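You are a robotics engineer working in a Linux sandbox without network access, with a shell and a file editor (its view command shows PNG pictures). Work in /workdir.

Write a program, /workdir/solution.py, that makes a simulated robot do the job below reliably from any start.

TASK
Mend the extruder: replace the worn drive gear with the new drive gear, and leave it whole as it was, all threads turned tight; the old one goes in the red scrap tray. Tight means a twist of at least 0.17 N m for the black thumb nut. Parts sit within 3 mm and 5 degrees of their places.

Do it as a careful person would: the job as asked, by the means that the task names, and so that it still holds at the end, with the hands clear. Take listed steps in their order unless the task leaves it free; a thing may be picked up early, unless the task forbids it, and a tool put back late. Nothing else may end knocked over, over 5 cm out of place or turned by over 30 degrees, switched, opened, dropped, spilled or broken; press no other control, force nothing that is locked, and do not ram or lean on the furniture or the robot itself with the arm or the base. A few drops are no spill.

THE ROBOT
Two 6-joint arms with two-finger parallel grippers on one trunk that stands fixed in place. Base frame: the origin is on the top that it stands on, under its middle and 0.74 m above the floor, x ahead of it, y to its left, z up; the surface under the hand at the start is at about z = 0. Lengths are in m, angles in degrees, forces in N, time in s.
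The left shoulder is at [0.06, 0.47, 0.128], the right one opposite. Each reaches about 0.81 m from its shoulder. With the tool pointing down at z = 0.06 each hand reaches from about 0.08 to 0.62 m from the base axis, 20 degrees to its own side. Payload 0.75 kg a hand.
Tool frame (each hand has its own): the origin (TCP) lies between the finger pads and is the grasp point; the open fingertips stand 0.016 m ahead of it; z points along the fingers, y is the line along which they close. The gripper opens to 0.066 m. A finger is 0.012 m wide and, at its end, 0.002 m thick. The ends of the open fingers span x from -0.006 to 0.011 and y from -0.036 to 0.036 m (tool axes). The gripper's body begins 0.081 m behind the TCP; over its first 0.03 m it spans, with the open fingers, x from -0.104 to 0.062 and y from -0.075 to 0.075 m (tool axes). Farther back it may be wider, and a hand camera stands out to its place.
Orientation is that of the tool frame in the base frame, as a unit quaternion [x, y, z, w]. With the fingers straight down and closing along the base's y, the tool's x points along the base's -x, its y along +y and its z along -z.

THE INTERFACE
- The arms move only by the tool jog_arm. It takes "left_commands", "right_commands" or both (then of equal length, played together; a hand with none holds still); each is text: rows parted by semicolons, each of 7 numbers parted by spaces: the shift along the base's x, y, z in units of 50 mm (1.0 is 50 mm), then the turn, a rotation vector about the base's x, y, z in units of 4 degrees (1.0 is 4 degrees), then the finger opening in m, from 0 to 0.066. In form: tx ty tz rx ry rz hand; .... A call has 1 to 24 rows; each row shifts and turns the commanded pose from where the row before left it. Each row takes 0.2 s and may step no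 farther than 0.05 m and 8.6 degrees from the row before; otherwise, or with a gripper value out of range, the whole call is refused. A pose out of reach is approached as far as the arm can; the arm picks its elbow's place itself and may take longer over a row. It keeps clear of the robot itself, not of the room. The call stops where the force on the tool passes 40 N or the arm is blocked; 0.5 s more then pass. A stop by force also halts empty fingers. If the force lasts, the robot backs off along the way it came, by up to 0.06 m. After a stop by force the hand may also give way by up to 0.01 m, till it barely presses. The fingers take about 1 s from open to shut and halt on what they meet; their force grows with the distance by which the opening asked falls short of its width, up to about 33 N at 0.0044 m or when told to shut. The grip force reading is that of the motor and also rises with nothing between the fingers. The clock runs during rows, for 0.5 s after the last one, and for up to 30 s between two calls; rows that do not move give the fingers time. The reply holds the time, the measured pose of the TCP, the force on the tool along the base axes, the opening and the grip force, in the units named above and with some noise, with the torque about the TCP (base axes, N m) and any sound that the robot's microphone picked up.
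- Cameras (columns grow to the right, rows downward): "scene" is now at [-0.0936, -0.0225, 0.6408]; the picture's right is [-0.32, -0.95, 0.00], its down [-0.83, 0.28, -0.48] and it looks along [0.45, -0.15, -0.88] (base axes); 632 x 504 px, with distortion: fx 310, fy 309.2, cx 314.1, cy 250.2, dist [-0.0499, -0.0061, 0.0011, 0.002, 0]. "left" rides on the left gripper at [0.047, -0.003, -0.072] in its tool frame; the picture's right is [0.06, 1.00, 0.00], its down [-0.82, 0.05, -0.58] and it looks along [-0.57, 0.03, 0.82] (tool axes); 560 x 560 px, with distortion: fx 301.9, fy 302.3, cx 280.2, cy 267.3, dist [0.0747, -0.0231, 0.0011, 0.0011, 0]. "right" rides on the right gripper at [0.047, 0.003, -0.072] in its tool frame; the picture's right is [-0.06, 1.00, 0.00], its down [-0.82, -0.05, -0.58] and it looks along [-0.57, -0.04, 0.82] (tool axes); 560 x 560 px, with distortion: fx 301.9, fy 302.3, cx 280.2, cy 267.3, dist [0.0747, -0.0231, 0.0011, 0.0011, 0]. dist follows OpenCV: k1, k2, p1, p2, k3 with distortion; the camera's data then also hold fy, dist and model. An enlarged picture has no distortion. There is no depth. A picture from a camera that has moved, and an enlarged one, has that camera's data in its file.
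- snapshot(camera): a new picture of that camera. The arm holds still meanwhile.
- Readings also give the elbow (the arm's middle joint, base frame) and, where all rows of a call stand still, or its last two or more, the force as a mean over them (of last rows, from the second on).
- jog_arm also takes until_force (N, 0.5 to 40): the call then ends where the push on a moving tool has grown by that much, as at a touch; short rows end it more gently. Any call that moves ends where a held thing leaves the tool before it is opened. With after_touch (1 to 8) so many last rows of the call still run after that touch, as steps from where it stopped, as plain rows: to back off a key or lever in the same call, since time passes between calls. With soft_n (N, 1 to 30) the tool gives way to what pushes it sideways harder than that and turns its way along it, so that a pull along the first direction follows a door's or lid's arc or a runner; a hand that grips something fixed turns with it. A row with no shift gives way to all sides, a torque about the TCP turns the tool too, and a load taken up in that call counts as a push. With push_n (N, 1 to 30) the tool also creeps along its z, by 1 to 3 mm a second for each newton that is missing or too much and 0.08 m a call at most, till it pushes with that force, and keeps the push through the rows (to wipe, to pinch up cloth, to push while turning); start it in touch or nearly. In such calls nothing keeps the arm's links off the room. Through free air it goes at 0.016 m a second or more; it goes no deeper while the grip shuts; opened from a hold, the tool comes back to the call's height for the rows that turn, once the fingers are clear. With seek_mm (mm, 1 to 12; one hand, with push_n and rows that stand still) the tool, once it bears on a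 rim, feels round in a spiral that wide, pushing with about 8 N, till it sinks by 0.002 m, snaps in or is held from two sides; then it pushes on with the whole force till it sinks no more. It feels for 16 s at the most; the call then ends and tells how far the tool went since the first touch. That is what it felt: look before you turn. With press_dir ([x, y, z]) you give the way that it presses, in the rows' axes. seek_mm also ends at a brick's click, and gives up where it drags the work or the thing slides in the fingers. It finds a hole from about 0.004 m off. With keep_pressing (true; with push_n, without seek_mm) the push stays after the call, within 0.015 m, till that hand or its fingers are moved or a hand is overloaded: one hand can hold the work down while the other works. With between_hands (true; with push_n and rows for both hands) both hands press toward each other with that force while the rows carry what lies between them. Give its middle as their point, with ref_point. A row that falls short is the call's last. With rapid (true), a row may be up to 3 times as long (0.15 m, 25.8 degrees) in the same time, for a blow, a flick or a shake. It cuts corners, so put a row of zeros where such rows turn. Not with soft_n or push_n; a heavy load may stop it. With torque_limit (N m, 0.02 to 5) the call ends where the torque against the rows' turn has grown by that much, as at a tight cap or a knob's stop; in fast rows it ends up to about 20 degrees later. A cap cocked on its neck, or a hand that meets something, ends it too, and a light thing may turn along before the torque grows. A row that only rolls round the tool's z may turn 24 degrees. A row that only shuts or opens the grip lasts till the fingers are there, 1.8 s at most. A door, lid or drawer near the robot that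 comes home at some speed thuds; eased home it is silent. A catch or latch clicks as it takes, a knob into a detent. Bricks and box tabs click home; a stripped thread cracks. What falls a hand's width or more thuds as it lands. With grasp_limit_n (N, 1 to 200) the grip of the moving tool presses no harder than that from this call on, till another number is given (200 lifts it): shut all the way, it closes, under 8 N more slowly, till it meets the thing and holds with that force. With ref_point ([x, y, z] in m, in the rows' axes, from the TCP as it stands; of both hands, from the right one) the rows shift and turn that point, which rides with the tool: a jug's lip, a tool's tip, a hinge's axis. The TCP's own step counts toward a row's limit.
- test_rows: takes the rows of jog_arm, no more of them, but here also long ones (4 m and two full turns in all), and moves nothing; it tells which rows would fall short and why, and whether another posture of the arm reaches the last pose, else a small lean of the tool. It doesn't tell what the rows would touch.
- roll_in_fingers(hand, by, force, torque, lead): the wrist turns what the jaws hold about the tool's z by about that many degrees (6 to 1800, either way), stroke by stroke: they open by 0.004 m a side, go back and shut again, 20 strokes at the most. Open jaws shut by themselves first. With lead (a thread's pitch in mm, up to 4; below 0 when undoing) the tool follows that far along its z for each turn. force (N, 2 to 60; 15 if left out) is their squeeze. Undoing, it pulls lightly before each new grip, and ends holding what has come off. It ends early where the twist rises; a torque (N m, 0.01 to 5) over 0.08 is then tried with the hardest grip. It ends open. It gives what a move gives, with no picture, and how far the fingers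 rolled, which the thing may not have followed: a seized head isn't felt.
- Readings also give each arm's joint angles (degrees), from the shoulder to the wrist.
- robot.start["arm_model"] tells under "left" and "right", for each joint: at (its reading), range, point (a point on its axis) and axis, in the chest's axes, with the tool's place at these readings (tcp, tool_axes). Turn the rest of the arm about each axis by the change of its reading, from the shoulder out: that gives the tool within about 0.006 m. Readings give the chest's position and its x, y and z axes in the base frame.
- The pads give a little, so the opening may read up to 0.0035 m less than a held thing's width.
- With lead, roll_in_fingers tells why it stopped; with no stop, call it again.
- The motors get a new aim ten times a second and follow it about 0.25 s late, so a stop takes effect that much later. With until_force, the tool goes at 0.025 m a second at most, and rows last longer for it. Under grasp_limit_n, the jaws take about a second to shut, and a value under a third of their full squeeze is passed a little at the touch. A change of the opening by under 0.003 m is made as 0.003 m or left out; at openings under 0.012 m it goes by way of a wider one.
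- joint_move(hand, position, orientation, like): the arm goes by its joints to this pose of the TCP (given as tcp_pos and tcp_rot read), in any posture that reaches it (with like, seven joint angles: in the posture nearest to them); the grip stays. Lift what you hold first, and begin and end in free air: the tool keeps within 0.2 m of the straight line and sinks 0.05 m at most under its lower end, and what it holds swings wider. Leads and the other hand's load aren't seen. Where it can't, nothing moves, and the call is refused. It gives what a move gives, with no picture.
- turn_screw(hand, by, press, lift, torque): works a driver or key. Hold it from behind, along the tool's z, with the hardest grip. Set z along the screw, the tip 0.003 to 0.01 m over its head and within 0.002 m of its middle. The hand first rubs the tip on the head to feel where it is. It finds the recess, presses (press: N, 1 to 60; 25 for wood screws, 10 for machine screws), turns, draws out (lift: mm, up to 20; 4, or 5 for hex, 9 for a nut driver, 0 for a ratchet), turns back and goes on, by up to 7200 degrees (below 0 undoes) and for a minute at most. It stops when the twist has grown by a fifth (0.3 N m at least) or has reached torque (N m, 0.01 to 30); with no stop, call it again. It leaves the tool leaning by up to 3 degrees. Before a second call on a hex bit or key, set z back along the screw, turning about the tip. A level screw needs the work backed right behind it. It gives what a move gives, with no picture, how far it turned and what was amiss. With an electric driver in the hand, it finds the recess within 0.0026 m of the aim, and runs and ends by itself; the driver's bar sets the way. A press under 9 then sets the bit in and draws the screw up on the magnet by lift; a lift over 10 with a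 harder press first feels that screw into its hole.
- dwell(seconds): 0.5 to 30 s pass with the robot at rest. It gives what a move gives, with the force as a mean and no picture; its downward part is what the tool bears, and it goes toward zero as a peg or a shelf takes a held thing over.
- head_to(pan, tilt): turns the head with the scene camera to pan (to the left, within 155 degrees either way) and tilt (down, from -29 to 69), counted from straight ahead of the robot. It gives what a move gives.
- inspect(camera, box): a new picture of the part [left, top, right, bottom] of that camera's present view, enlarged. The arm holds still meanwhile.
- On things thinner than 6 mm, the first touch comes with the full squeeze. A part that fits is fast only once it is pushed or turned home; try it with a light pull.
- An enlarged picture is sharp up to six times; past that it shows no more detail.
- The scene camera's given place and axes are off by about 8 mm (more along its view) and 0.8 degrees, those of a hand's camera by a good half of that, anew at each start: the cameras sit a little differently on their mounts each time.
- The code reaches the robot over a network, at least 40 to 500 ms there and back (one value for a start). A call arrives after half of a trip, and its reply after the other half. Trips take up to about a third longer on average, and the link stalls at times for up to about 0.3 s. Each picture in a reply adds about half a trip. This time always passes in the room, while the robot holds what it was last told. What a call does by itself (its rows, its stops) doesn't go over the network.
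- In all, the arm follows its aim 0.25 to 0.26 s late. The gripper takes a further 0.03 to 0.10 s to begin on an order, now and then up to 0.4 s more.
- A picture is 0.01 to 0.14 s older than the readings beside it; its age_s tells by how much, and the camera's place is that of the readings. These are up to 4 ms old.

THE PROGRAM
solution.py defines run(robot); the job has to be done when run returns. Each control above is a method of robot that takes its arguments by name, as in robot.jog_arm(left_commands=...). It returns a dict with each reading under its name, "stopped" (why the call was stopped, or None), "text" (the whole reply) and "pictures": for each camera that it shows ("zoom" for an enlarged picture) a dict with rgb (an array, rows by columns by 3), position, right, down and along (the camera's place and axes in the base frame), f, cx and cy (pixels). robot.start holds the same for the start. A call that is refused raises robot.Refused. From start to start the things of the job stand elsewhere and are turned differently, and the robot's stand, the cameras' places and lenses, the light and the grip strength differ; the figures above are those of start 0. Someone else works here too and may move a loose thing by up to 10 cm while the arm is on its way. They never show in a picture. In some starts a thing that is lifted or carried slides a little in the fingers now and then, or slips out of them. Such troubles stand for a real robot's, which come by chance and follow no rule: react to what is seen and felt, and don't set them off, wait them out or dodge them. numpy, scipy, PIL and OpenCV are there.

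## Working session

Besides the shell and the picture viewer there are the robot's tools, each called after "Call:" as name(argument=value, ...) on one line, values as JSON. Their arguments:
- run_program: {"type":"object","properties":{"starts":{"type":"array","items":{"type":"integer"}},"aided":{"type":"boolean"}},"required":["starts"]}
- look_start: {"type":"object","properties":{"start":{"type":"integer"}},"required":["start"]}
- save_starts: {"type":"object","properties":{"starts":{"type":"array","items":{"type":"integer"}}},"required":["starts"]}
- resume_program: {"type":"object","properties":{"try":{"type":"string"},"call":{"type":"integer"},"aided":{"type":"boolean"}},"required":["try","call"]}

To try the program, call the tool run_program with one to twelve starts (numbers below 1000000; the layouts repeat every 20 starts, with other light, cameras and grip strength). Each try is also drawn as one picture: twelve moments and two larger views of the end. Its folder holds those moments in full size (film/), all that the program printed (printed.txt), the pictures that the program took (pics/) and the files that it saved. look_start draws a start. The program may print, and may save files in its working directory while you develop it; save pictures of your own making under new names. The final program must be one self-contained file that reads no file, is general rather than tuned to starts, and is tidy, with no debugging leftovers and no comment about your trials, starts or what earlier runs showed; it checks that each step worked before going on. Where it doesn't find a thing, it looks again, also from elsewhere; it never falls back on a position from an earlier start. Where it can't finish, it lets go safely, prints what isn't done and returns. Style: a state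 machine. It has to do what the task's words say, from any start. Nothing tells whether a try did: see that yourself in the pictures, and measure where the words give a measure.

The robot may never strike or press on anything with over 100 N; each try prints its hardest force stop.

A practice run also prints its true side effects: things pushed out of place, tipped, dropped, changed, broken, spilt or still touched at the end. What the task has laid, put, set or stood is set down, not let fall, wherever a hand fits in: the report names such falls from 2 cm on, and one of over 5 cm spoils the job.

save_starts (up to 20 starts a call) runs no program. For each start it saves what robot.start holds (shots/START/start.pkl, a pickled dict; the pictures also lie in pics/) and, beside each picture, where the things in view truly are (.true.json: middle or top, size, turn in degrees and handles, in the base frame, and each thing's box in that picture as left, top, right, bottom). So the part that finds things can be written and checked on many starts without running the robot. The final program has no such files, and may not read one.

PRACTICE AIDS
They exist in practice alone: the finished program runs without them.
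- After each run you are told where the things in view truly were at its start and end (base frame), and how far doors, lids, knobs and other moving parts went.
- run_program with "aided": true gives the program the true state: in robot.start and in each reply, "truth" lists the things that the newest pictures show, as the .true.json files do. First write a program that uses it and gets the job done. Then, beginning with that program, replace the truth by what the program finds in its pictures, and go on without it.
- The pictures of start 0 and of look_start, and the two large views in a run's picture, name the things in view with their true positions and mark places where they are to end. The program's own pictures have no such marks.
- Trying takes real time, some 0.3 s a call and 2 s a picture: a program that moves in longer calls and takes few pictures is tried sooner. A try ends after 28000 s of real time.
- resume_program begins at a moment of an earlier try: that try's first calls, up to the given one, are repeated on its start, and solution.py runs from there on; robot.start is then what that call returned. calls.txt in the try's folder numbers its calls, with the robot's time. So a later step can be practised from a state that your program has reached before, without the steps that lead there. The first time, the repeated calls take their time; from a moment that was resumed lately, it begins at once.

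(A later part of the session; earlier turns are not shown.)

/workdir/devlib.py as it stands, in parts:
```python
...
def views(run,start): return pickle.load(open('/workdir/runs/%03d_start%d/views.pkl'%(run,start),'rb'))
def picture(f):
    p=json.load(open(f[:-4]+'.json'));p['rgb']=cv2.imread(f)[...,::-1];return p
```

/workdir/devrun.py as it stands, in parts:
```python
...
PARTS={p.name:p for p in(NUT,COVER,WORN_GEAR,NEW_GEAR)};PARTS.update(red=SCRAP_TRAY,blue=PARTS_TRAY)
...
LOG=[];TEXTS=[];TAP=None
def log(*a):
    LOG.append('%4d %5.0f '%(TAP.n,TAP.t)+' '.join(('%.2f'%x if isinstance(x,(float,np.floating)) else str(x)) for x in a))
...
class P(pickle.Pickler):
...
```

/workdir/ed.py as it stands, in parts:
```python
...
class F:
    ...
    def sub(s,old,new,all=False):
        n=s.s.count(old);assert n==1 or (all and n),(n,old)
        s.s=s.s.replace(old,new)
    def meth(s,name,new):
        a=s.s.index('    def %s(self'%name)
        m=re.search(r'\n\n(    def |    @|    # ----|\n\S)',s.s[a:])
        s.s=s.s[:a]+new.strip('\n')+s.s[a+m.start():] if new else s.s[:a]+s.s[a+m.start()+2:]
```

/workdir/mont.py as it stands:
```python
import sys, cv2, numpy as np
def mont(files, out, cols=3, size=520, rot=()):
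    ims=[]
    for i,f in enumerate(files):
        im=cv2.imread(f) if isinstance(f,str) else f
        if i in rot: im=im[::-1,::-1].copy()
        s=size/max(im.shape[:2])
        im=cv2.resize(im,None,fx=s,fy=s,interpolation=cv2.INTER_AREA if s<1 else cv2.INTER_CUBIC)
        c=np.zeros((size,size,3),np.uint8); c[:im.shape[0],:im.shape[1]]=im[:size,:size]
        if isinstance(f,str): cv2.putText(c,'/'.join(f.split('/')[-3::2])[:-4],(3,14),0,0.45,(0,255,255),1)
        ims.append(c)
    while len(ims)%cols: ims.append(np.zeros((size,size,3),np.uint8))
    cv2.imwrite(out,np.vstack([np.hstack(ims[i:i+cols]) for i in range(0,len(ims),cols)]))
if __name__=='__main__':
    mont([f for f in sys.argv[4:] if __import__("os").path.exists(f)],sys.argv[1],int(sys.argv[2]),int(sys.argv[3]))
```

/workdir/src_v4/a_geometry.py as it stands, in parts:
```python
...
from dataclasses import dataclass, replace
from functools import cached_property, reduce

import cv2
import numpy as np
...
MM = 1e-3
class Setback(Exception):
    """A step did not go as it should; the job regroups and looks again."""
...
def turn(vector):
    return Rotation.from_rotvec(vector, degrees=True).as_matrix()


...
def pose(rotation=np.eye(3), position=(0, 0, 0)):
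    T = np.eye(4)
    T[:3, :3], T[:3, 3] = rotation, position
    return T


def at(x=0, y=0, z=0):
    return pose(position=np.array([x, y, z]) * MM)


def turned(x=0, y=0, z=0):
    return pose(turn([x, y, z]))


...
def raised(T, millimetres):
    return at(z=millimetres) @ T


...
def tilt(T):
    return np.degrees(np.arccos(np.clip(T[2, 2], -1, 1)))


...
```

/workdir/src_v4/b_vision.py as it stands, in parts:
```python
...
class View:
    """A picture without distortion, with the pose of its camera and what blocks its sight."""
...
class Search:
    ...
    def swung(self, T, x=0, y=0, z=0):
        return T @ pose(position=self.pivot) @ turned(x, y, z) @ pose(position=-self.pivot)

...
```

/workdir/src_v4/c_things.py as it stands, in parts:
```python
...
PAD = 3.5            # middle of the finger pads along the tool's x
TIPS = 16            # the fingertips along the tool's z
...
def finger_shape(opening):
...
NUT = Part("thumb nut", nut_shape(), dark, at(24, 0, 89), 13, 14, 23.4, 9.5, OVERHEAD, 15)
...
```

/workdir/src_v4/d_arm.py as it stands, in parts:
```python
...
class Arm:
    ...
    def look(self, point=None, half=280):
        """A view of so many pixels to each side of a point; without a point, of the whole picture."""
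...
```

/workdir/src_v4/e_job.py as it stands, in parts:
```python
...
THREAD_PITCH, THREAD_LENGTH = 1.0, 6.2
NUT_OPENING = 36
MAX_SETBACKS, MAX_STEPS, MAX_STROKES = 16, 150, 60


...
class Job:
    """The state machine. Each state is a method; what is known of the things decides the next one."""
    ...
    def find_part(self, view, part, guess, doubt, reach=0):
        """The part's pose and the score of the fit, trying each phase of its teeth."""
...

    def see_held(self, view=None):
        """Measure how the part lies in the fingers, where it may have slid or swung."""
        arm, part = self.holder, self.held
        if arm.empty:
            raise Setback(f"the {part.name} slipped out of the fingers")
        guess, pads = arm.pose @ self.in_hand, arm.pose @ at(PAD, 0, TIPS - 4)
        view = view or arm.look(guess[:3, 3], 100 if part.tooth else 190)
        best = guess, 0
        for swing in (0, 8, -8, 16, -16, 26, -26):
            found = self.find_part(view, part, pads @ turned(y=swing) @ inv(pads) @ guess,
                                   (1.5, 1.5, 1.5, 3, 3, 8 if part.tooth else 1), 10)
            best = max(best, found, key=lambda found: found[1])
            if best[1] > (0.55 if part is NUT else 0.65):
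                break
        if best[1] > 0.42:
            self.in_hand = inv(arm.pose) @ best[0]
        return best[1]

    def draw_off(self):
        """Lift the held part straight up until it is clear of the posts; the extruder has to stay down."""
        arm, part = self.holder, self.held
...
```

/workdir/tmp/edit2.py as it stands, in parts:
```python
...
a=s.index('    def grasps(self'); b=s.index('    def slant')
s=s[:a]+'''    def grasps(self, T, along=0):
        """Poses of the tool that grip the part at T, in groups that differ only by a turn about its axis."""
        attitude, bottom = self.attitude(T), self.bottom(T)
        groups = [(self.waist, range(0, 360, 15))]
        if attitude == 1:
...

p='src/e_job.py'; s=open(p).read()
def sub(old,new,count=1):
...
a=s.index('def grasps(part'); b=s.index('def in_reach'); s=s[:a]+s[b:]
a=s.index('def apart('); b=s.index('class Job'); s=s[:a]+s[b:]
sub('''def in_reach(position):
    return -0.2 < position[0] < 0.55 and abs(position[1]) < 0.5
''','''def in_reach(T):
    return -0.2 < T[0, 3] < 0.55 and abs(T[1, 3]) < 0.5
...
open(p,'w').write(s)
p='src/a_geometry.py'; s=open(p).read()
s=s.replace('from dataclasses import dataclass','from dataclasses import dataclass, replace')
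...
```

```bash
cd /workdir && cat devrun.py devlib.py ed.py t5.py t8.py
```

```text
# ---- development harness
import pickle,glob,time,sys,traceback
np.set_printoptions(precision=2, suppress=True, linewidth=170)
DROP=[];RESUME=None;STOP=None;MAXSET=None
PARTS={p.name:p for p in(NUT,COVER,WORN_GEAR,NEW_GEAR)};PARTS.update(red=SCRAP_TRAY,blue=PARTS_TRAY)
TRUE={'thumb nut':'black thumb nut','cover':'extruder cover','worn gear':'worn drive gear','new gear':'new drive gear'}
class Tap:
    def __init__(s,robot): s.robot=robot;s.start=robot.start;s.Refused=robot.Refused;s.n=0;s.truth={};s.last={};s.pics=0;s.t=0
    def __getattr__(s,name):
        def call(**kw):
            s.n+=1;r=getattr(s.robot,name)(**kw);s.last=r;s.t=r.get('t',s.t);s.pics+=bool(r.get('pictures'))
            for t in r.get('truth',[]):
                o=s.truth.get(t['name']);s.truth[t['name']]=t
                if o and 'centre' in t and t['name'] not in TRUE.values():
                    d=np.array(t['centre'])-o['centre']
                    if norm(d)>.0035 or abs(wrapped(t['yaw']-o['yaw']))>3.5: log('MOVED',t['name'],d*1e3,t['yaw']-o['yaw'],t['tilt'],'hands',np.array(r['left_tcp_pos']),np.array(r['right_tcp_pos']))
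            TEXTS.append('#%d %s %s\n%s'%(s.n,name,kw,r['text']))
            if r.get('stopped'): log('STOP',r['stopped'])
            ex=[l for l in r['text'].split('\n') if not l.startswith(('left','right','chest','head pan','t:','stopped')) and 'times; it has' not in l and l.strip()]
            if ex: log('SAID',ex)
            return r
        return call
LOG=[];TEXTS=[];TAP=None
def log(*a):
    LOG.append('%4d %5.0f '%(TAP.n,TAP.t)+' '.join(('%.2f'%x if isinstance(x,(float,np.floating)) else str(x)) for x in a))
def tru(name):
    t=TAP.truth.get(TRUE.get(name,name));return t and (t.get('centre'),t['yaw'],t.get('tilt'))
import types
sys.modules['devsol']=_m=types.ModuleType('devsol')
for _c in(Arm,View,Shape): _c.__module__='devsol';setattr(_m,_c.__name__,_c)
class P(pickle.Pickler):
    def persistent_id(s,o):
        if isinstance(o,Part): return o.name
        if isinstance(o,Tray): return o.colour.__name__
        if isinstance(o,Tap): return 'tap'
class U(pickle.Unpickler):
    def persistent_load(s,k): return TAP if k=='tap' else PARTS[k]
    def find_class(s,m,n): return globals()[n] if n in('Arm','View','Shape') else super().find_class(m,n)
def wrap(cls,name,after):
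    f=getattr(cls,name,None)
    if f is None: return
    def g(self,*a,**k):
        r=f(self,*a,**k);after(self,r,*a,**k);return r
    g.__name__=name;setattr(cls,name,g)
def rel(T): return np.r_[T[:3,3]*1e3,heading(T),tilt(T)]
VIEWS=[]
def keep(view,shape,T,tag,score,blockers=()):
    VIEWS.append(dict(n=TAP.n,pic=TAP.pics,tag=tag,score=score,T=T,pose=view.pose.copy(),f=view.f,c=view.centre,blockers=[b[1] for b in view.blockers]))
    im=view.rgb[...,::-1].copy()
    try:
        for p in view.project(apply(T,visible(view,shape,T,blockers)[0])): cv2.circle(im,(int(p[0]*8),int(p[1]*8)),6,(0,255,0),-1,cv2.LINE_AA,3)
    except Exception: pass
    cv2.putText(im,'%d %s %.2f'%(TAP.n,tag,score),(4,22),0,.7,(0,255,255),2)
    cv2.imwrite('v%04d_%s.jpg'%(TAP.n,tag.replace(' ','')),im,[1,80])
wrap(Search,'locate',lambda s,r,*a,**k:(log(' locate',r[1],gap(s.guess@MIDDLE,r[0]@MIDDLE)),keep(s.view,s.shape,r[0],'body',r[1],s.blockers)))
wrap(Job,'find_part',lambda s,r,v,p,g,d,reach=0:(log(' part',p.name,r[1],gap(g,r[0]),tru(p.name) or ''),keep(v,p.shape,r[0],p.name,r[1])) if d[0]>.5 else 0)
wrap(Arm,'calibrate',lambda s,r,*a:log(' cal',s.side,r[1],rel(r[0]),s.calibration))
wrap(Job,'height_on_post',lambda s,r,v,p,*a,**k:log(' height',p.name,r,tru(p.name) or ''))
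wrap(Job,'see_held',lambda s,r,*a,**k:log(' held',r,s.in_hand[:3,3]*1e3,s.in_hand[:3,2],'w',s.holder.width))
wrap(Job,'shut_on',lambda s,r,a,p,T:log(' shut',p.name,a.width,s.in_hand[:3,3]*1e3,a.q))
wrap(Job,'grip_nut',lambda s,r,a,*x:log(' grip',a.width,s.rise,r[:3,3]*1e3,rel(s.extruder),tru('extruder') or ''))
wrap(Job,'find_extruder',lambda s,r:log(' scene',rel(s.extruder),tru('extruder') or ''))
wrap(Job,'find_leaflet',lambda s,r:log(' leaflet',s.obstacles[37:38],tru('extruder leaflet') or ''))
wrap(Job,'comes_along',lambda s,r,*a:log(' comes',r))
wrap(Arm,'sight_fingers',lambda s,r:log(' fingers',None if r is None else apply(moved(s.mount,s.calibration[6:]),r)*1e3-[PAD,0,TIPS]))
wrap(Job,'free_spots',lambda s,r,*a:log(' spots',[(round(c,1),(p[:2]*1e3).round().tolist()) for c,p in r[:8]]))
wrap(Job,'engage',lambda s,r:log(' ENGAGED',s.held.name,s.off_seat()))
wrap(Job,'lower',lambda s,r:log(' lowered',s.held.name,s.off_seat()))
wrap(Job,'lose',lambda s,r,p,T:log('LOST',p.name,rel(T),tru(p.name) or ''))
wrap(Job,'suspects',lambda s,r,v,p,n:(log(' suspects',(np.array(r).reshape(-1,3)[:,:2]*1e3).round().tolist(),tru(p.name) or ''),cv2.imwrite('v%04d_wide.jpg'%TAP.n,v.rgb[...,::-1])))
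def after_id(s,r,v,p,spot):
    log(' identify',p.name,r[1],r[0] is not None and np.r_[p.middle(r[0])*1e3,r[0][:3,2]],tru(p.name) or '')
    if r[0] is not None: keep(v,p.shape,r[0],'id'+p.name,r[1],s.standing(p))
    with open('id_%04d.pkl'%TAP.n,'wb') as f: P(f).dump(dict(rgb=v.rgb,pose=v.pose,f=v.f,c=v.centre,blockers=v.blockers,part=p,spot=spot,truth=tru(p.name),job={k:x for k,x in vars(s).items() if k in('extruder','trays','places','stack','rise','leaflet')}))
wrap(Job,'identify',after_id)
wrap(Job,'find_tray',lambda s,r,v,c,z:log(' tray',c.colour.__name__,r,c in s.trays and rel(s.trays[c]),tru('red scrap tray' if c is SCRAP_TRAY else 'blue parts tray') or ''))
wrap(Job,'plan_pick',lambda s,r,p:log(' plan',r[0].side,r[1][:3,3]*1e3,r[1][:3,2],r[0].inverse(r[1])))
JOB=None
def after_push(a,r,*x,**k):
    j=JOB;log('   push',gap(a.pose,x[-1])[:3],'F',np.array(TAP.last[a.side+'_wrist_force']),'tw',a.twist,'w',a.width,*(('off',j.off_seat()) if j.holder is a and j.scrapped else ()))
wrap(Arm,'push',after_push)
wrap(Arm,'spin',lambda a,r,x,*y,**k:log('   spin',x,'roll',a.roll(),'F',np.array(TAP.last[a.side+'_wrist_force']),'tw',a.twist,'w',a.width) if not a.opening else 0)
wrap(Arm,'settle',lambda a,r,T,*x,**k:log('   settle',gap(a.pose,T)[:3]))
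MOVES=[];VERBOSE=0
_follow=Arm.follow
def follow(a,way,free,**k):
    q0,aim0,lag0=a.q,a.aim,a.lag.copy();r=_follow(a,way,free,**k)
    MOVES.append(dict(n=TAP.n,side=a.side,q0=q0,aim0=aim0,way=way,q=a.q,aim=a.aim,lag=lag0,free=free,stopped=r,w=a.width,J=a.forward(a.q)[1]))
    if VERBOSE: log('     mv',int(free),'want',(way[-1]-q0)[:5],'got',(a.q-q0)[:5],'lead',(a.aim-a.q)[:5],'lag',a.lag[[1,2,7,8]])
    return r
Arm.follow=follow
class Stop(Exception): pass
class Dev(Job):
    def drop(self,height=None,lean=None,dx=0,dy=0):
        a=self.holder;r=np.random.default_rng(int(abs(a.q[0])*1000))
        T=at(dx,dy)@raised(a.pose,(height or r.uniform(60,170))-a.pose[2,3]/MM)
        lean=r.uniform(-35,35) if lean is None else lean
        T=T@turned(y=lean)
        if np.isfinite(a.strain(T)) and self.room(T)>25: a.go(T)
        else: a.go(raised(a.pose,60))
        a.set_fingers(50);a.set_fingers(0);log('DROPPED',rel(a.pose));raise Setback('dropped on purpose')
    def enter(self,state):
        with open('snap_%04d.pkl'%TAP.n,'wb') as f: P(f).dump({k:v for k,v in vars(self).items()})
        log('==',state.__name__,self.held.name if self.held else '');print(TAP.n,end=' ')
        if state.__name__==STOP: raise Stop
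        def logged():
            try:
                drops=DROP.get(self.startkey(),[]) if isinstance(DROP,dict) else DROP
                if drops and self.held is not None and self.held.name==drops[0][0] and state.__name__==drops[0][1]: self.drop(*drops.pop(0)[2:])
                state()
            except (Setback,self.robot.Refused) as e:
                log('SETBACK',e);raise
        logged.__name__=state.__name__
        Job.enter(self,logged)
def run(robot):
    global TAP,JOB,MAX_SETBACKS
    TAP=Tap(robot);t0=time.process_time()
    if MAXSET: MAX_SETBACKS=MAXSET
    if RESUME:
        JOB=Dev.__new__(Dev);TAP.n=RESUME[2]
        vars(JOB).update(U(open('/workdir/runs/%03d_start%d/snap_%04d.pkl'%RESUME,'rb')).load())
        if not hasattr(JOB,'trays'): JOB.trays={};JOB.leaflet=None;JOB.surveyed=False
    else: JOB=Dev(TAP)
    try: JOB.run()
    except Stop: pass
    except Exception: log(traceback.format_exc());raise
    finally:
        open('texts.txt','w').write('\n'.join(TEXTS));open('log.txt','w').write('\n'.join(LOG)+'\n');pickle.dump(VIEWS,open('views.pkl','wb'));pickle.dump(MOVES,open('moves.pkl','wb'));print('calls',TAP.n,'pics',TAP.pics,'cpu %.0f'%(time.process_time()-t0))
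import sys,pickle,glob,json,numpy as np
sys.path.insert(0,'/workdir')
import solution as S
from solution import *
class Dummy: n=0;t=0;pics=0;truth={}
S.TAP=Dummy()
def snap(run,start,call): 
    j=S.Dev.__new__(S.Dev);vars(j).update(S.U(open('/workdir/runs/%03d_start%d/snap_%04d.pkl'%(run,start,call),'rb')).load());return j
def moves(run,start): return pickle.load(open('/workdir/runs/%03d_start%d/moves.pkl'%(run,start),'rb'))
def views(run,start): return pickle.load(open('/workdir/runs/%03d_start%d/views.pkl'%(run,start),'rb'))
def picture(f):
    p=json.load(open(f[:-4]+'.json'));p['rgb']=cv2.imread(f)[...,::-1];return p
import re
class F:
    def __init__(s,p): s.p='/workdir/'+p;s.s=open(s.p).read()
    def __enter__(s): return s
    def __exit__(s,t,*a):
        if t is None: open(s.p,'w').write(s.s)
    def sub(s,old,new,all=False):
        n=s.s.count(old);assert n==1 or (all and n),(n,old)
        s.s=s.s.replace(old,new)
    def meth(s,name,new):
        a=s.s.index('    def %s(self'%name)
        m=re.search(r'\n\n(    def |    @|    # ----|\n\S)',s.s[a:])
        s.s=s.s[:a]+new.strip('\n')+s.s[a+m.start():] if new else s.s[:a]+s.s[a+m.start()+2:]
import sys,pickle,numpy as np
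np.set_printoptions(precision=2,suppress=True,linewidth=200)
r,s,a,b=map(int,sys.argv[1:5])
for m in pickle.load(open('runs/%03d_start%d/moves.pkl'%(r,s),'rb')):
    if a<=m['n']<=b:
        J=m['J'];print(m['n'],m['side'][0],int(m['free']),'want',(J@(m['way'][-1]-m['q0']))[:3],'miss',(J@(m['q']-m['way'][-1]))[:3],'lead0',(J@(m['aim0']-m['q0']))[:3],'lead',(J@(m['aim']-m['q']))[:3],(m['aim']-m['q'])[:3],'lag',m['lag'][[0,1,2,7,8]],m['stopped'] and 'STOP')
from devlib import *
import sys,time
def load(f):
    d=S.U(open(f,'rb')).load()
    V=View(dict(rgb=d['rgb'],f=d['f'],cx=d['c'][0],cy=d['c'][1],right=d['pose'][:3,0],down=d['pose'][:3,1],along=d['pose'][:3,2],position=d['pose'][:3,3]));V.blockers=d['blockers']
    j=Job.__new__(Job);vars(j).update(d['job']);return V,j,d
if __name__=='__main__':
  import os
  for f in [os.path.abspath(f) for f in sys.argv[1:]]:
    os.chdir('/workdir/tmp')
    V,j,d=load(f);t=time.time();S.TAP.n=int(f[-8:-4]);T,sc=j.identify(V,d['part'],d['spot'])
    print(f[-24:],d['part'].name,'%.2f'%sc,T is not None and np.r_[d['part'].middle(T)*1e3,T[:3,2]],d['truth'],'%.1fs'%(time.time()-t))
```

```bash
cd /workdir && sed -n '/^ 1[6-9][0-9] /p;/^ 2[0-2][0-9] /p' runs/045_start18/log.txt | cut -c1-200 | head -120; ls runs/045_start18 | grep -E 'v01[7-9]|v020'
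```

```text
 160   301  tray red True [ 246.15 -183.43    0.      0.2     0.  ] ([0.251, -0.181, 0.013], -90.0, 0)
 162   304  part worn gear 0.81 [ 0.08  0.22 -0.27  0.28  0.    0.02] ([0.25, -0.185, 0.038], -136.0, 1)
 162   304  held 0.81 [ 2.96  0.06 24.19] [-0.02 -0.   -1.  ] w 20.80
 164   308    push [-0.22 -0.09 -0.91] F [6.1 6.9 2.2] tw -0.04 w 20.80
 165   309    push [-1.29 -0.44  0.28] F [-1.   0.9  5.7] tw -0.01 w 20.80
 166   311    push [-1.02 -0.75 -1.15] F [6.  7.2 6.2] tw 0.04 w 20.80
 167   312    push [-1.13 -0.97 -2.53] F [ -5.1 -12.2   7.4] tw -0.03 w 20.80
 170   316  part worn gear 0.75 [ 0.12  0.25 -1.02 -0.44  0.28  0.22] ([0.252, -0.181, 0.014], -135.0, 0)
 173   321  tray red True [ 245.49 -182.71    0.      0.59    0.  ] ([0.251, -0.181, 0.013], -90.0, 0)
 173   321 == pick_up 
 173   321  plan left [238.83 189.26  29.4 ] [-0.38 -0.19 -0.91] [ 43.66  12.93 118.08  27.16  60.85  54.42]
 176   332  locate 0.78 [  7.8   17.38 -10.69   3.9   -0.34  -2.42]
 176   332  cal left 0.34 [ 233.3   -12.06    0.   -129.33    0.  ] [ 0.44 -0.73 -0.66  1.29 -1.96  2.08  0.18 -0.8   0.04  0.01 -0.05 -0.05]
 178   338  locate 0.84 [10.2   1.14 -0.26  0.05  0.07 -0.02]
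 178   338  cal left 0.44 [ 235.    -14.43    0.   -129.73    0.  ] [ 0.86 -0.96 -0.15  1.28 -2.27  2.05 -3.66  3.53 -0.35  0.01 -0.01 -0.08]
 180   343  locate 0.72 [ 0.91 -2.86  0.65 -0.74 -0.2   0.  ]
 180   343  cal left 0.82 [ 234.27  -11.94    0.   -129.85    0.  ] [ 0.86 -0.93  0.79  1.4  -3.06  1.87 -2.95  3.92 -5.92 -0.09  0.15 -0.08]
 183   351  locate 0.80 [ 0.18 -0.08 -0.07  0.3  -0.26  0.06]
 183   351  cal left 0.80 [ 234.32  -11.86    0.   -129.95    0.  ] [ 0.8  -1.05  0.9   1.53 -3.12  1.67 -3.21  3.92 -5.56 -0.11  0.26 -0.07]
 184   351  fingers [-0.35  0.14 -0.29]
 184   351  cal left 0.81 [ 234.34  -11.7     0.   -130.01    0.  ] [ 0.78 -1.09  0.92  1.55 -3.09  1.57 -3.01  3.84 -5.25 -0.12  0.23 -0.09]
 186   356  part new gear 0.85 [ 7.51 -6.3  -1.   -0.73 -0.33 14.78] ([0.238, 0.181, 0.016], -93.0, 0)
 186   356 == pick_up 
 186   356  plan left [245.32 185.34  27.93] [-0.34 -0.32 -0.88] [ 40.11  12.62 120.99  33.35  58.32  58.29]
 189   363  part new gear 0.79 [-0.54 -0.24 -0.84 -0.29  0.3  -6.28] ([0.238, 0.181, 0.016], -93.0, 0)
 191   367    settle [-0.56  0.15  0.65]
 192   367  part new gear 0.91 [ 0.47 -0.07  2.    0.85  0.02 -6.28] ([0.238, 0.181, 0.016], -93.0, 0)
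 193   369    settle [0.4  0.21 1.42]
 194   370  shut new gear 20.40 [-3.08 -0.01 23.19] [ 40.27  12.98 120.4   32.98  59.    59.19]
 196   372  part new gear 0.36 [-0.45 -0.43 -0.1  -2.31  0.73 -6.38] ([0.239, 0.181, 0.026], -101.0, 0)
 196   372  part new gear 0.36 [ 1.32  0.77 -0.63  2.59 -4.23  3.06] ([0.239, 0.181, 0.026], -101.0, 0)
 196   372  part new gear 0.34 [ 2.06  1.53 -1.21  1.06 -3.36  5.94] ([0.239, 0.181, 0.026], -101.0, 0)
 196   372  part new gear 0.37 [-1.87 -1.61 -1.54 -0.53  3.59  5.68] ([0.239, 0.181, 0.026], -101.0, 0)
 196   372  part new gear 0.37 [ 1.77  2.17 -1.85  0.31 -2.11  5.65] ([0.239, 0.181, 0.026], -101.0, 0)
 196   372  part new gear 0.39 [ -2.36  -1.79  -0.74  -4.93  -2.75 -11.93] ([0.239, 0.181, 0.026], -101.0, 0)
 196   372  part new gear 0.38 [ 2.59  2.25 -0.36 -1.99 -1.27  3.92] ([0.239, 0.181, 0.026], -101.0, 0)
 196   372  held 0.39 [-3.08 -0.01 23.19] [ 0.47  0.   -0.88] w 19.90
 196   372 == fit new gear
 199   380  locate 0.88 [-0.19  0.1  -0.31 -0.25 -0.01  0.01]
 201   384  locate 0.85 [-0.17 -0.33  0.72  0.17  0.12 -0.08]
 201   384  part new gear 0.39 [-0.01 -0.54  0.08 -3.96 -0.56 -3.21] ([0.23, -0.009, 0.097], -61.0, 20)
 201   384  part new gear 0.40 [ 0.24  1.18  0.15  3.57 -1.97 -3.27] ([0.23, -0.009, 0.097], -61.0, 20)
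 201   384  part new gear 0.31 [ 0.76  1.96 -0.57  1.07 -1.06 -7.96] ([0.23, -0.009, 0.097], -61.0, 20)
 201   384  part new gear 0.28 [-0.37 -0.67  0.23  0.93 -1.53 -3.81] ([0.23, -0.009, 0.097], -61.0, 20)
 201   384  part new gear 0.33 [-0.52  1.5  -0.56 -0.93 -0.33  7.18] ([0.23, -0.009, 0.097], -61.0, 20)
 201   384  part new gear 0.32 [ 7.86  5.48  1.19 -0.16 -0.06 -0.92] ([0.23, -0.009, 0.097], -61.0, 20)
 201   384  part new gear 0.43 [ 0.45  4.14 -0.72  2.43 -2.77  6.44] ([0.23, -0.009, 0.097], -61.0, 20)
 201   384  held 0.43 [-11.32   0.25  17.84] [ 0.84 -0.01 -0.55] w 19.90
 206   394    settle [-6.13 -1.75  0.85]
 207   397    push [-7.19 -1.46 -3.89] F [5.9 0.2 9.7] tw -0.40 w 19.90 off [ 7.39  1.36 30.42 -0.25 -0.22  0.  ]
 208   400    push [-7.13 -1.01 -3.94] F [ 5.9 -2.4  0.7] tw -0.33 w 19.90 off [ 7.43  0.89 30.41 -0.33 -0.58  0.  ]
 209   404    push [-6.84 -1.26 -3.8 ] F [2.4 0.9 1.7] tw -0.29 w 19.90 off [ 7.1   1.17 30.23 -0.21 -0.36  0.  ]
 210   404  part new gear 0.37 [-0.06 -0.77 -0.36 -1.6   0.16  0.21] ([0.244, -0.016, 0.09], -58.0, 17)
 210   404  part new gear 0.38 [-0.28 -0.7  -0.5   1.02  0.47 -1.36] ([0.244, -0.016, 0.09], -58.0, 17)
 210   404  part new gear 0.30 [-0.24 -0.03 -0.58 -1.79  0.89 -4.01] ([0.244, -0.016, 0.09], -58.0, 17)
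 210   404  part new gear 0.33 [-0.48 -2.    0.36 -0.52  0.93  3.26] ([0.244, -0.016, 0.09], -58.0, 17)
 210   404  part new gear 0.24 [ 0.34  0.54 -1.07 -1.22  1.22 -7.99] ([0.244, -0.016, 0.09], -58.0, 17)
 210   404  part new gear 0.38 [-0.04 -3.96  1.78 -4.58  0.3   3.08] ([0.244, -0.016, 0.09], -58.0, 17)
 210   404  part new gear 0.19 [-0.12  0.68 -2.56 -2.54  3.95 -7.87] ([0.244, -0.016, 0.09], -58.0, 17)
 210   404  held 0.38 [-11.32   0.25  17.84] [ 0.84 -0.01 -0.55] w 19.90
 216   414    settle [ 0.43  0.36 -0.14]
 217   416    push [-0.28  0.69 -4.76] F [ 0.1 -0.5  8.9] tw -0.12 w 19.90 off [ 0.29 -0.73 31.29 -0.24 -0.22  0.  ]
 218   419    push [-3.14  0.09 -4.86] F [-4.6  3.   2.7] tw 0.07 w 19.90 off [ 3.27 -0.17 31.41 -0.38 -0.5   0.  ]
 219   422    push [-2.92 -0.08 -4.52] F [-3.4 11.   6. ] tw -0.12 w 19.90 off [ 3.03 -0.06 31.09 -0.51 -0.38  0.  ]
 220   422  part new gear 0.39 [ 0.01 -0.76 -0.41 -1.59 -0.25 -0.29] ([0.24, -0.018, 0.091], -57.0, 21)
 220   422  part new gear 0.43 [-0.16 -1.2  -0.95  0.63  0.03  0.2 ] ([0.24, -0.018, 0.091], -57.0, 21)
 220   422  part new gear 0.33 [-0.22 -0.54 -0.69 -3.17  0.75 -4.1 ] ([0.24, -0.018, 0.091], -57.0, 21)
 220   422  part new gear 0.36 [-0.48 -1.08 -0.22  1.54  0.39  3.44] ([0.24, -0.018, 0.091], -57.0, 21)
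 220   422  part new gear 0.23 [ 0.36  0.74 -0.71 -2.23  1.11 -8.53] ([0.24, -0.018, 0.091], -57.0, 21)
 220   422  part new gear 0.38 [ 0.12 -4.11  1.56 -5.04  0.16  3.31] ([0.24, -0.018, 0.091], -57.0, 21)
 220   422  part new gear 0.19 [ 3.55  8.66 -2.89  1.76  1.83 -5.42] ([0.24, -0.018, 0.091], -57.0, 21)
 220   422  held 0.43 [-10.51   0.32  21.38] [ 0.76 -0.02 -0.65] w 19.90
 226   433    settle [ 0.11  0.17 -0.37]
 227   435    push [ 0.29  1.52 -3.11] F [-1.5 -1.   9.3] tw 0.09 w 19.90 off [-0.02 -1.43 29.67 -0.35  0.16  0.  ]
 228   437    push [ 0.47  1.73 -3.76] F [  7.7 -10.1   4.8] tw -0.29 w 19.90 off [-0.01 -1.62 29.48 -0.31 -0.27  0.  ]
 229   440    push [ 0.62  1.73 -3.93] F [-0.4 -5.  -1.4] tw 0.29 w 19.90 off [-0.02 -1.58 29.44 -0.19 -0.53  0.  ]
v0170_worngear.jpg
v0176_body.jpg
v0178_body.jpg
v0180_body.jpg
v0183_body.jpg
v0186_newgear.jpg
v0189_newgear.jpg
v0192_newgear.jpg
v0196_newgear.jpg
v0199_body.jpg
v0201_body.jpg
v0201_newgear.jpg
```

```bash
cd /workdir && python3 mont.py tmp/m.png 3 520 runs/045_start18/v0192_newgear.jpg runs/045_start18/v0196_newgear.jpg runs/045_start18/v0201_newgear.jpg; grep -A8 -E '^#19[3-5] ' runs/045_start18/texts.txt | grep -vE '^right' | cut -c1-260
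```

```text
#193 jog_arm {'left_commands': '0.0700 -0.0880 0.1500 -0.2400 -0.3400 -0.0800 0.0384;0.0040 -0.0000 0.0540 0.2200 0.1000 0.0100 0.0384;0.0000 0.0000 0.0000 0.0000 0.0000 0.0000 0.0384;0.0000 0.0000 0.0000 0.0000 0.0000 0.0000 0.0384'}
t: 369.1
left_tcp_pos: [0.2436, 0.1924, 0.0256]
left_tcp_rot: [-0.326, 0.912, -0.067, -0.239]
left_wrist_force: [-4.7, 3.9, -5.3]
left_mean force: [-4.64, 4.43, -6.08]
left_wrist_torque: [-0.23, -0.34, 0.22]
left_opening: 0.04
left_grasp_force: 0.2
--
#194 jog_arm {'left_commands': '0.0000 0.0000 0.0000 0.0000 0.0000 0.0000 0.0000'}
t: 370.4
left_tcp_pos: [0.2436, 0.1923, 0.026]
left_tcp_rot: [-0.326, 0.912, -0.067, -0.239]
left_wrist_force: [-4.5, 2.9, -0.2]
left_mean force: [-4.7, 3.53, -1.67]
left_wrist_torque: [-0.2, -0.36, 0.21]
left_opening: 0.0204
left_grasp_force: 33.2
--
#195 jog_arm {'left_commands': '0.0260 -0.0200 0.1020 -0.1800 -0.2100 0.0700 0.0000;-0.0020 0.0060 0.1340 0.0100 -0.0000 -0.0000 0.0000;-0.0000 0.0060 0.1340 0.0200 -0.0100 -0.0000 0.0000;-0.0020 0.0060 0.1340 0.0100 -0.0100 0.0000 0.0000;0.0000 0.0000 0.0000 
t: 372.4
left_tcp_pos: [0.244, 0.1925, 0.0465]
left_tcp_rot: [-0.326, 0.913, -0.067, -0.237]
left_wrist_force: [-1.9, 0.6, -9.9]
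left_mean force: [-1.98, 1.29, -9.99]
left_wrist_torque: [-0.2, -0.33, 0.25]
left_opening: 0.0199
left_grasp_force: 32.8
```

View /workdir/tmp/m.png

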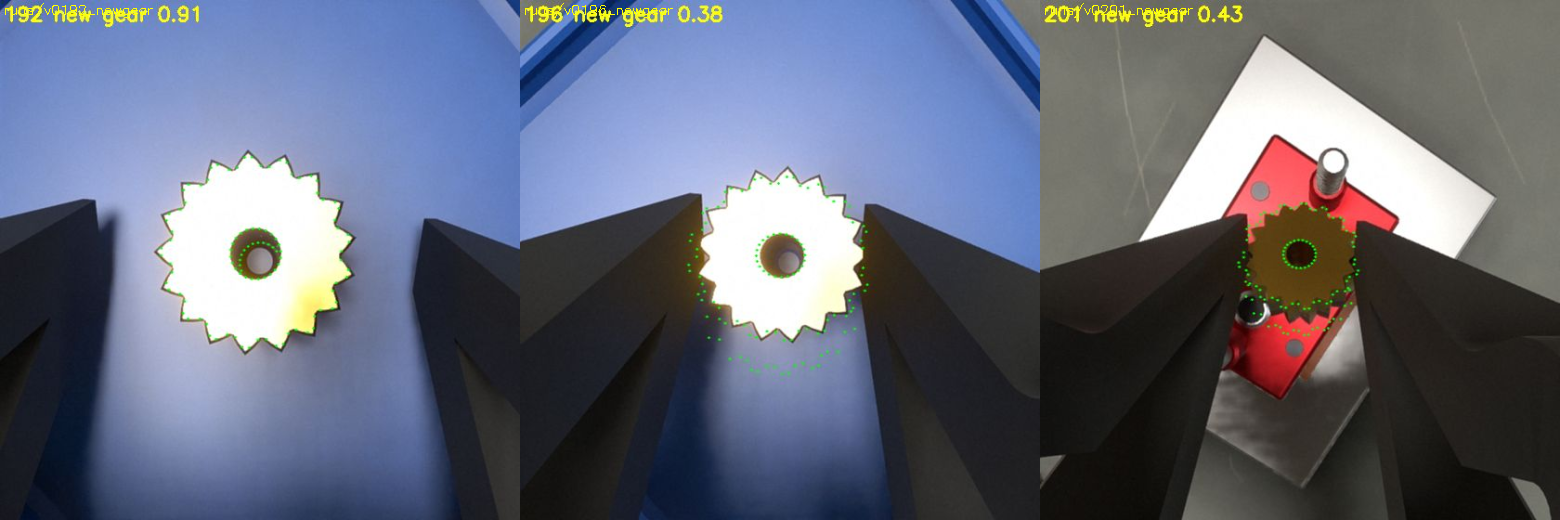

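```bash
cd /workdir && ls runs | tail -50 | tr '\n' ' '; cat > t9.py <<'E'
import glob,re,sys,collections,numpy as np
d=collections.defaultdict(list)
for f in sorted(glob.glob('runs/0[4-9]*_start*/log.txt')):
    if int(f[5:8])<int(sys.argv[1]): continue
    part=None;st=None
    for l in open(f):
        w=l.split()
        if len(w)<4: continue
        if w[2]=='==': st=w[3]
        if w[2]=='part': part=w[3]
        if w[2]=='held':
            try: d[part].append((float(w[3]),f[5:-8],w[0],st))
            except: pass
for p,v in d.items():
    s=np.array([x[0] for x in v]);print(p,len(s),np.percentile(s,[0,2,5,10,25,50,75]).round(2))
    print('   ',[x for x in sorted(v) if x[0]<0.56 and not(x[1]=='045_start18')][:25])
E
python3 t9.py 40; cat t7.py
```

```text
020_start1 021_start1 022_start1 023_start1 024_start1 025_start1 026_start9 027_start1 028_start1 029_start1 030_start1 031_start1 032_start1 033_start1 034_start1 035_start1 035_start5 036_start0 036_start1 036_start3 036_start5 037_start0 037_start1 037_start2 037_start5 038_start2 039_start1 039_start2 039_start3 039_start5 040_start10 040_start11 040_start12 040_start4 040_start6 040_start7 040_start8 040_start9 041_start12 042_start12 043_start12 044_start12 045_start0 045_start13 045_start14 045_start15 045_start16 045_start17 045_start18 045_start19 thumb 84 [0.5  0.56 0.57 0.61 0.66 0.75 0.79]
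    [(0.5, '040_start10', '102', 'park'), (0.55, '045_start19', '114', 'unscrew')]
cover 81 [0.67 0.69 0.72 0.72 0.75 0.79 0.85]
    []
worn 32 [0.72 0.72 0.73 0.74 0.76 0.79 0.8 ]
    []
new 67 [0.38 0.4  0.47 0.6  0.81 0.87 0.89]
    [(0.55, '042_start12', '256', 'pick_up'), (0.55, '043_start12', '260', 'park')]
from devlib import *
import importlib.util,sys,re
src=''.join(open(f).read() for f in sorted(glob.glob('src_v3/[a-e]_*.py')));open('tmp/v3.py','w').write(src)
sys.path.insert(0,'tmp');import v3
def mk(teeth,root,tip,z0,top,hub,step,bore,w):
    s=Shape();s.wheel(teeth,root,tip,z0,top,hub=hub,step=step);s.bore(0,0,top,bore,weight=w);return s
def data(tag,runs):
    for r,st in runs:
        fs=sorted((f for f in glob.glob('runs/%03d_start%d/pics/*.png'%(r,st)) if not f.split('/')[-1].startswith('000')),key=lambda f:int(f.split('/')[-1].split('_')[0]))
        seen=set()
        for v in views(r,st):
            if v['tag']==tag and v['score']>.5 and v['pic'] not in seen:
                seen.add(v['pic']);V=View(picture(fs[v['pic']-1]));assert abs(V.f-v['f'])<1
                V.pose=v['pose'];V.blockers=[(finger_shape(.0205),b) for b in v['blockers']]
                yield V,v
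if __name__=='__main__':
  runs=[(39,1),(39,2),(39,3),(40,4),(40,7),(40,9),(40,10),(40,11)]
  for tag,old,news in (('new gear',v3.NEW_GEAR,[(17,9.05,10.8,8.3,20,7,.7,2.75,2),(17,9.05,10.8,9,20,6.45,.7,2.75,2),(17,9.2,10.9,9,20,6.45,.7,2.75,2),(17,9.4,11,9,20,6.45,.7,2.75,2)]),('worn gear',v3.WORN_GEAR,[(17,9.05,10.8,9,20,6.45,.7,2.75,2),(17,9.2,10.9,9,20,6.45,.7,2.75,2)]),('thumb nut',v3.NUT,[(24,11.6,12.25,4.4,14,7,.5,3.3,1),(24,11.6,12.25,5,14,6,.5,3.3,1)])):
    D=list(data(tag,runs));print(tag,len(D))
    def fit(sh): return [Search(V,sh,v['T'],np.array([0,0,old.height*MM]),(1.5,1.5,1.5,3,3,8)).fit(v['T'],(3.5,2.5,2,1.5,1.5)) for V,v in D]
    base=fit(old.shape);print(' old',np.mean([b[1] for b in base]))
    for a in news:
        r=fit(mk(*a));g=np.array([gap(at(),inv(b[0])@x[0]) for b,x in zip(base,r)])
        print(' ',a,'%.3f'%np.mean([x[1] for x in r]),g.mean(0),g.std(0))
```

```bash
cd /workdir && python3 - <<'E'
from ed import F
with F('src/e_job.py') as f:
    f.meth('see_held','''
    def see_held(self, view=None):
        """Measure how the part lies in the fingers, where it may have slid or swung. Is it still well held?"""
        arm, part = self.holder, self.held
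        if arm.empty:
            raise Setback(f"the {part.name} slipped out of the fingers")
        guess, pads = arm.pose @ self.in_hand, arm.pose @ at(PAD, 0, TIPS - 4)
        view = view or arm.look(guess[:3, 3], 100 if part.tooth else 190)
        best = guess, 0
        for swing, slide in SLIPS:
            start = raised(pads @ turned(y=swing) @ inv(pads) @ guess, slide)
            found = self.find_part(view, part, start, (1.5, 1.5, 2, 3, 3, 8 if part.tooth else 1), 10)
            best = max(best, found, key=lambda found: found[1])
            if best[1] > (0.57 if part is NUT else 0.67):
                break
        if best[1] < 0.47:
            return False
        self.in_hand = inv(arm.pose) @ best[0]
        return -1 < (inv(best[0]) @ pads)[2, 3] / MM < part.height + 1
''')
    f.sub("NUT_OPENING = 36\n","""NUT_OPENING = 36
SLIPS = sorted(product((0, 8, -8, 16, -16, 26, -26), (0, -5, -10, 5)), key=lambda slip: abs(slip[0]) + abs(slip[1]))
""")
with F('src/a_geometry.py') as f:
    f.sub("from functools import cached_property, reduce\n","from functools import cached_property, reduce\nfrom itertools import product\n")
E
sh mk.sh 'MAXSET=6'
cat > t10.py <<'E'
from devlib import *
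import time,os
from multiprocessing import Pool
S.keep=lambda *a,**k:0
def held(run,st):
    fs=sorted((f for f in glob.glob('runs/%03d_start%d/pics/*.png'%(run,st)) if not f.split('/')[-1].startswith('000')),key=lambda f:int(f.split('/')[-1].split('_')[0]))
    vs=views(run,st)
    for l in open('runs/%03d_start%d/log.txt'%(run,st)):
        w=l.split()
        if len(w)>3 and w[2]=='held':
            c=[v for v in vs if v['n']==int(w[0]) and v['tag']!='body']
            if c: yield fs[c[0]['pic']-1],max(c,key=lambda v:v['score']),float(w[-1]),(run,st,int(w[0]))
class A: empty=False
def see(f,v,w,in_hand):
    V=View(picture(f));V.pose=v['pose'];V.blockers=[(finger_shape(w*MM),v['blockers'][0])]
    j=Job.__new__(Job);a=A();a.pose=v['blockers'][0];a.width=w;j.holder=a;j.held=S.PARTS[v['tag']];j.in_hand=in_hand
    S.LOG.clear();r=j.see_held(V);sc=max(float(l.split(j.held.name)[1].split()[0]) for l in S.LOG if ' part' in l)
    return r,j.in_hand,sc,len(S.LOG)-1
def trial(x):
    f,v,w,key=x;P=v['blockers'][0];H=inv(P)@v['T'];rg=np.random.default_rng(key[2]);pads=P@at(PAD,0,TIPS-4)
    sw,sl=rg.choice([0,1])*rg.uniform(-20,20),rg.choice([0,1,1])*rg.uniform(0,10)
    g=raised(pads@turned(y=sw)@inv(pads)@v['T'],sl);t=time.time()
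    r,X,sc,n=see(f,v,w,inv(P)@g);D=inv(H)@X
    return key,v['tag'],round(sw),round(sl),r,round(sc,2),round(v['score'],2),n,D[:3,3]*1e3,round(tilt(D),1),round(time.time()-t,1)
if __name__=='__main__':
    for f,v,w,key in held(45,18):
        if 190<key[2]<225:
            H=pose(turn([0,152,0]),[-.00308,0,.02319]);r,X,sc,n=see(f,v,w,H);print(key,r,sc,n,X[:3,3]*1e3,X[:3,2],tilt(v['blockers'][0]@X))
    D=[x for st in (0,13,14,15,16,17,19) for x in held(45,st)]
    with Pool(8) as p: R=p.map(trial,D)
    bad=[r for r in R if norm(r[8][:2])>.8 or abs(r[8][2])>1.5 or r[9]>2.5 or not r[4]]
    print(len(R),len(bad),np.mean([r[-1] for r in R]))
    for r in bad: print(*r)
E
nproc; OMP_NUM_THREADS=1 python3 t10.py
```

```text
2
(45, 18, 196) False 0.74 2 [-7.31 -0.35 31.62] [ 0.46  0.02 -0.89] 1.9524543901954405
(45, 18, 201) False 0.72 17 [-12.92   0.47  28.02] [ 0.74 -0.02 -0.68] 19.101088314018295
(45, 18, 210) False 0.8 9 [-11.6    0.28  30.78] [ 0.64 -0.01 -0.77] 17.126579712784945
(45, 18, 220) False 0.74 6 [-9.28  0.1  33.7 ] [ 0.5  -0.   -0.86] 27.280366390469943
114 32 1.3649122807017544
(45, 0, 216) new gear 9 4 True 0.79 0.88 1 [-1.55 -1.54  1.02] 6.3 0.2
(45, 0, 265) thumb nut -16 0 True 0.63 0.76 1 [-0.94  2.06  0.28] 9.6 0.8
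(45, 0, 270) thumb nut 14 5 True 0.7 0.73 1 [ 0.86 -1.54  2.46] 9.4 0.8
(45, 0, 274) thumb nut -11 5 True 0.7 0.76 1 [-0.9   1.34  2.15] 7.3 0.8
(45, 13, 215) new gear -18 10 True 0.72 0.89 7 [0.57 2.16 2.47] 6.5 4.3
(45, 13, 220) new gear -13 9 True 0.74 0.89 2 [0.42 3.25 1.34] 9.5 1.2
(45, 13, 229) new gear 17 0 True 0.81 0.9 5 [-0.76 -1.45  0.35] 4.8 2.7
(45, 13, 302) thumb nut 8 10 True 0.61 0.82 1 [-0.09  1.58  3.46] 7.2 1.0
(45, 13, 319) thumb nut 15 0 True 0.68 0.76 1 [-1.1   2.15 -0.3 ] 10.8 1.0
(45, 14, 202) new gear 0 8 True 0.74 0.83 1 [-0.12 -0.1   1.94] 0.2 0.3
(45, 14, 208) new gear 7 2 True 0.85 0.94 1 [0.34 1.74 0.43] 5.2 0.3
(45, 14, 218) new gear 4 8 True 0.73 0.88 1 [0.31 0.26 1.94] 1.5 1.0
(45, 14, 294) thumb nut 0 6 True 0.79 0.75 1 [-0.13  0.04  1.62] 0.5 0.2
(45, 14, 306) thumb nut -8 0 True 0.71 0.82 1 [-0.6   1.11  0.42] 5.7 0.3
(45, 15, 212) new gear 0 5 True 0.81 0.87 1 [ 0.1  -0.02  1.57] 0.1 0.3
(45, 15, 217) new gear 9 7 True 0.79 0.93 1 [-1.02 -1.84  1.06] 6.2 0.3
(45, 15, 237) new gear -17 2 True 0.68 0.91 2 [1.83 3.04 1.12] 10.3 1.6
(45, 15, 294) thumb nut 0 6 True 0.8 0.78 1 [-0.03  0.08  1.62] 0.2 0.3
(45, 15, 300) thumb nut 0 4 True 0.79 0.81 1 [0.03 0.18 1.87] 0.5 0.3
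(45, 15, 309) thumb nut -18 0 True 0.71 0.81 1 [ 0.37 -2.47 -0.03] 11.4 1.1
(45, 15, 317) thumb nut 0 10 True 0.79 0.76 2 [-0.06  0.06  1.58] 0.3 1.3
(45, 16, 195) new gear 0 0 True 0.89 0.8 1 [ 0.43 -1.29  0.04] 4.0 0.3
(45, 16, 204) new gear 12 6 True 0.77 0.84 5 [-0.32  0.87  0.69] 2.7 3.3
(45, 16, 285) thumb nut -10 0 True 0.64 0.73 1 [-1.35 -0.84  0.06] 7.6 1.0
(45, 17, 276) thumb nut -18 3 True 0.68 0.79 1 [-0.31  1.79  0.83] 8.4 0.9
(45, 17, 281) thumb nut 16 2 True 0.63 0.75 1 [ 0.87 -1.86  1.25] 9.3 0.8
(45, 19, 229) new gear 17 0 True 0.76 0.85 1 [-2.38  1.45  0.55] 8.2 0.3
(45, 19, 239) new gear -10 0 True 0.76 0.88 1 [ 2.17 -1.14  0.71] 7.1 0.3
(45, 19, 248) new gear 9 0 True 0.86 0.9 1 [-1.54  0.6   0.19] 4.8 0.3
(45, 19, 316) thumb nut 0 10 True 0.72 0.74 1 [ 0.06 -0.05  1.57] 0.3 0.6
(45, 19, 323) thumb nut 13 0 True 0.7 0.79 1 [-1.76  0.96 -0.15] 8.5 0.3
(45, 19, 333) thumb nut 0 6 True 0.71 0.74 1 [ 0.05 -0.58  1.55] 1.8 0.2
```

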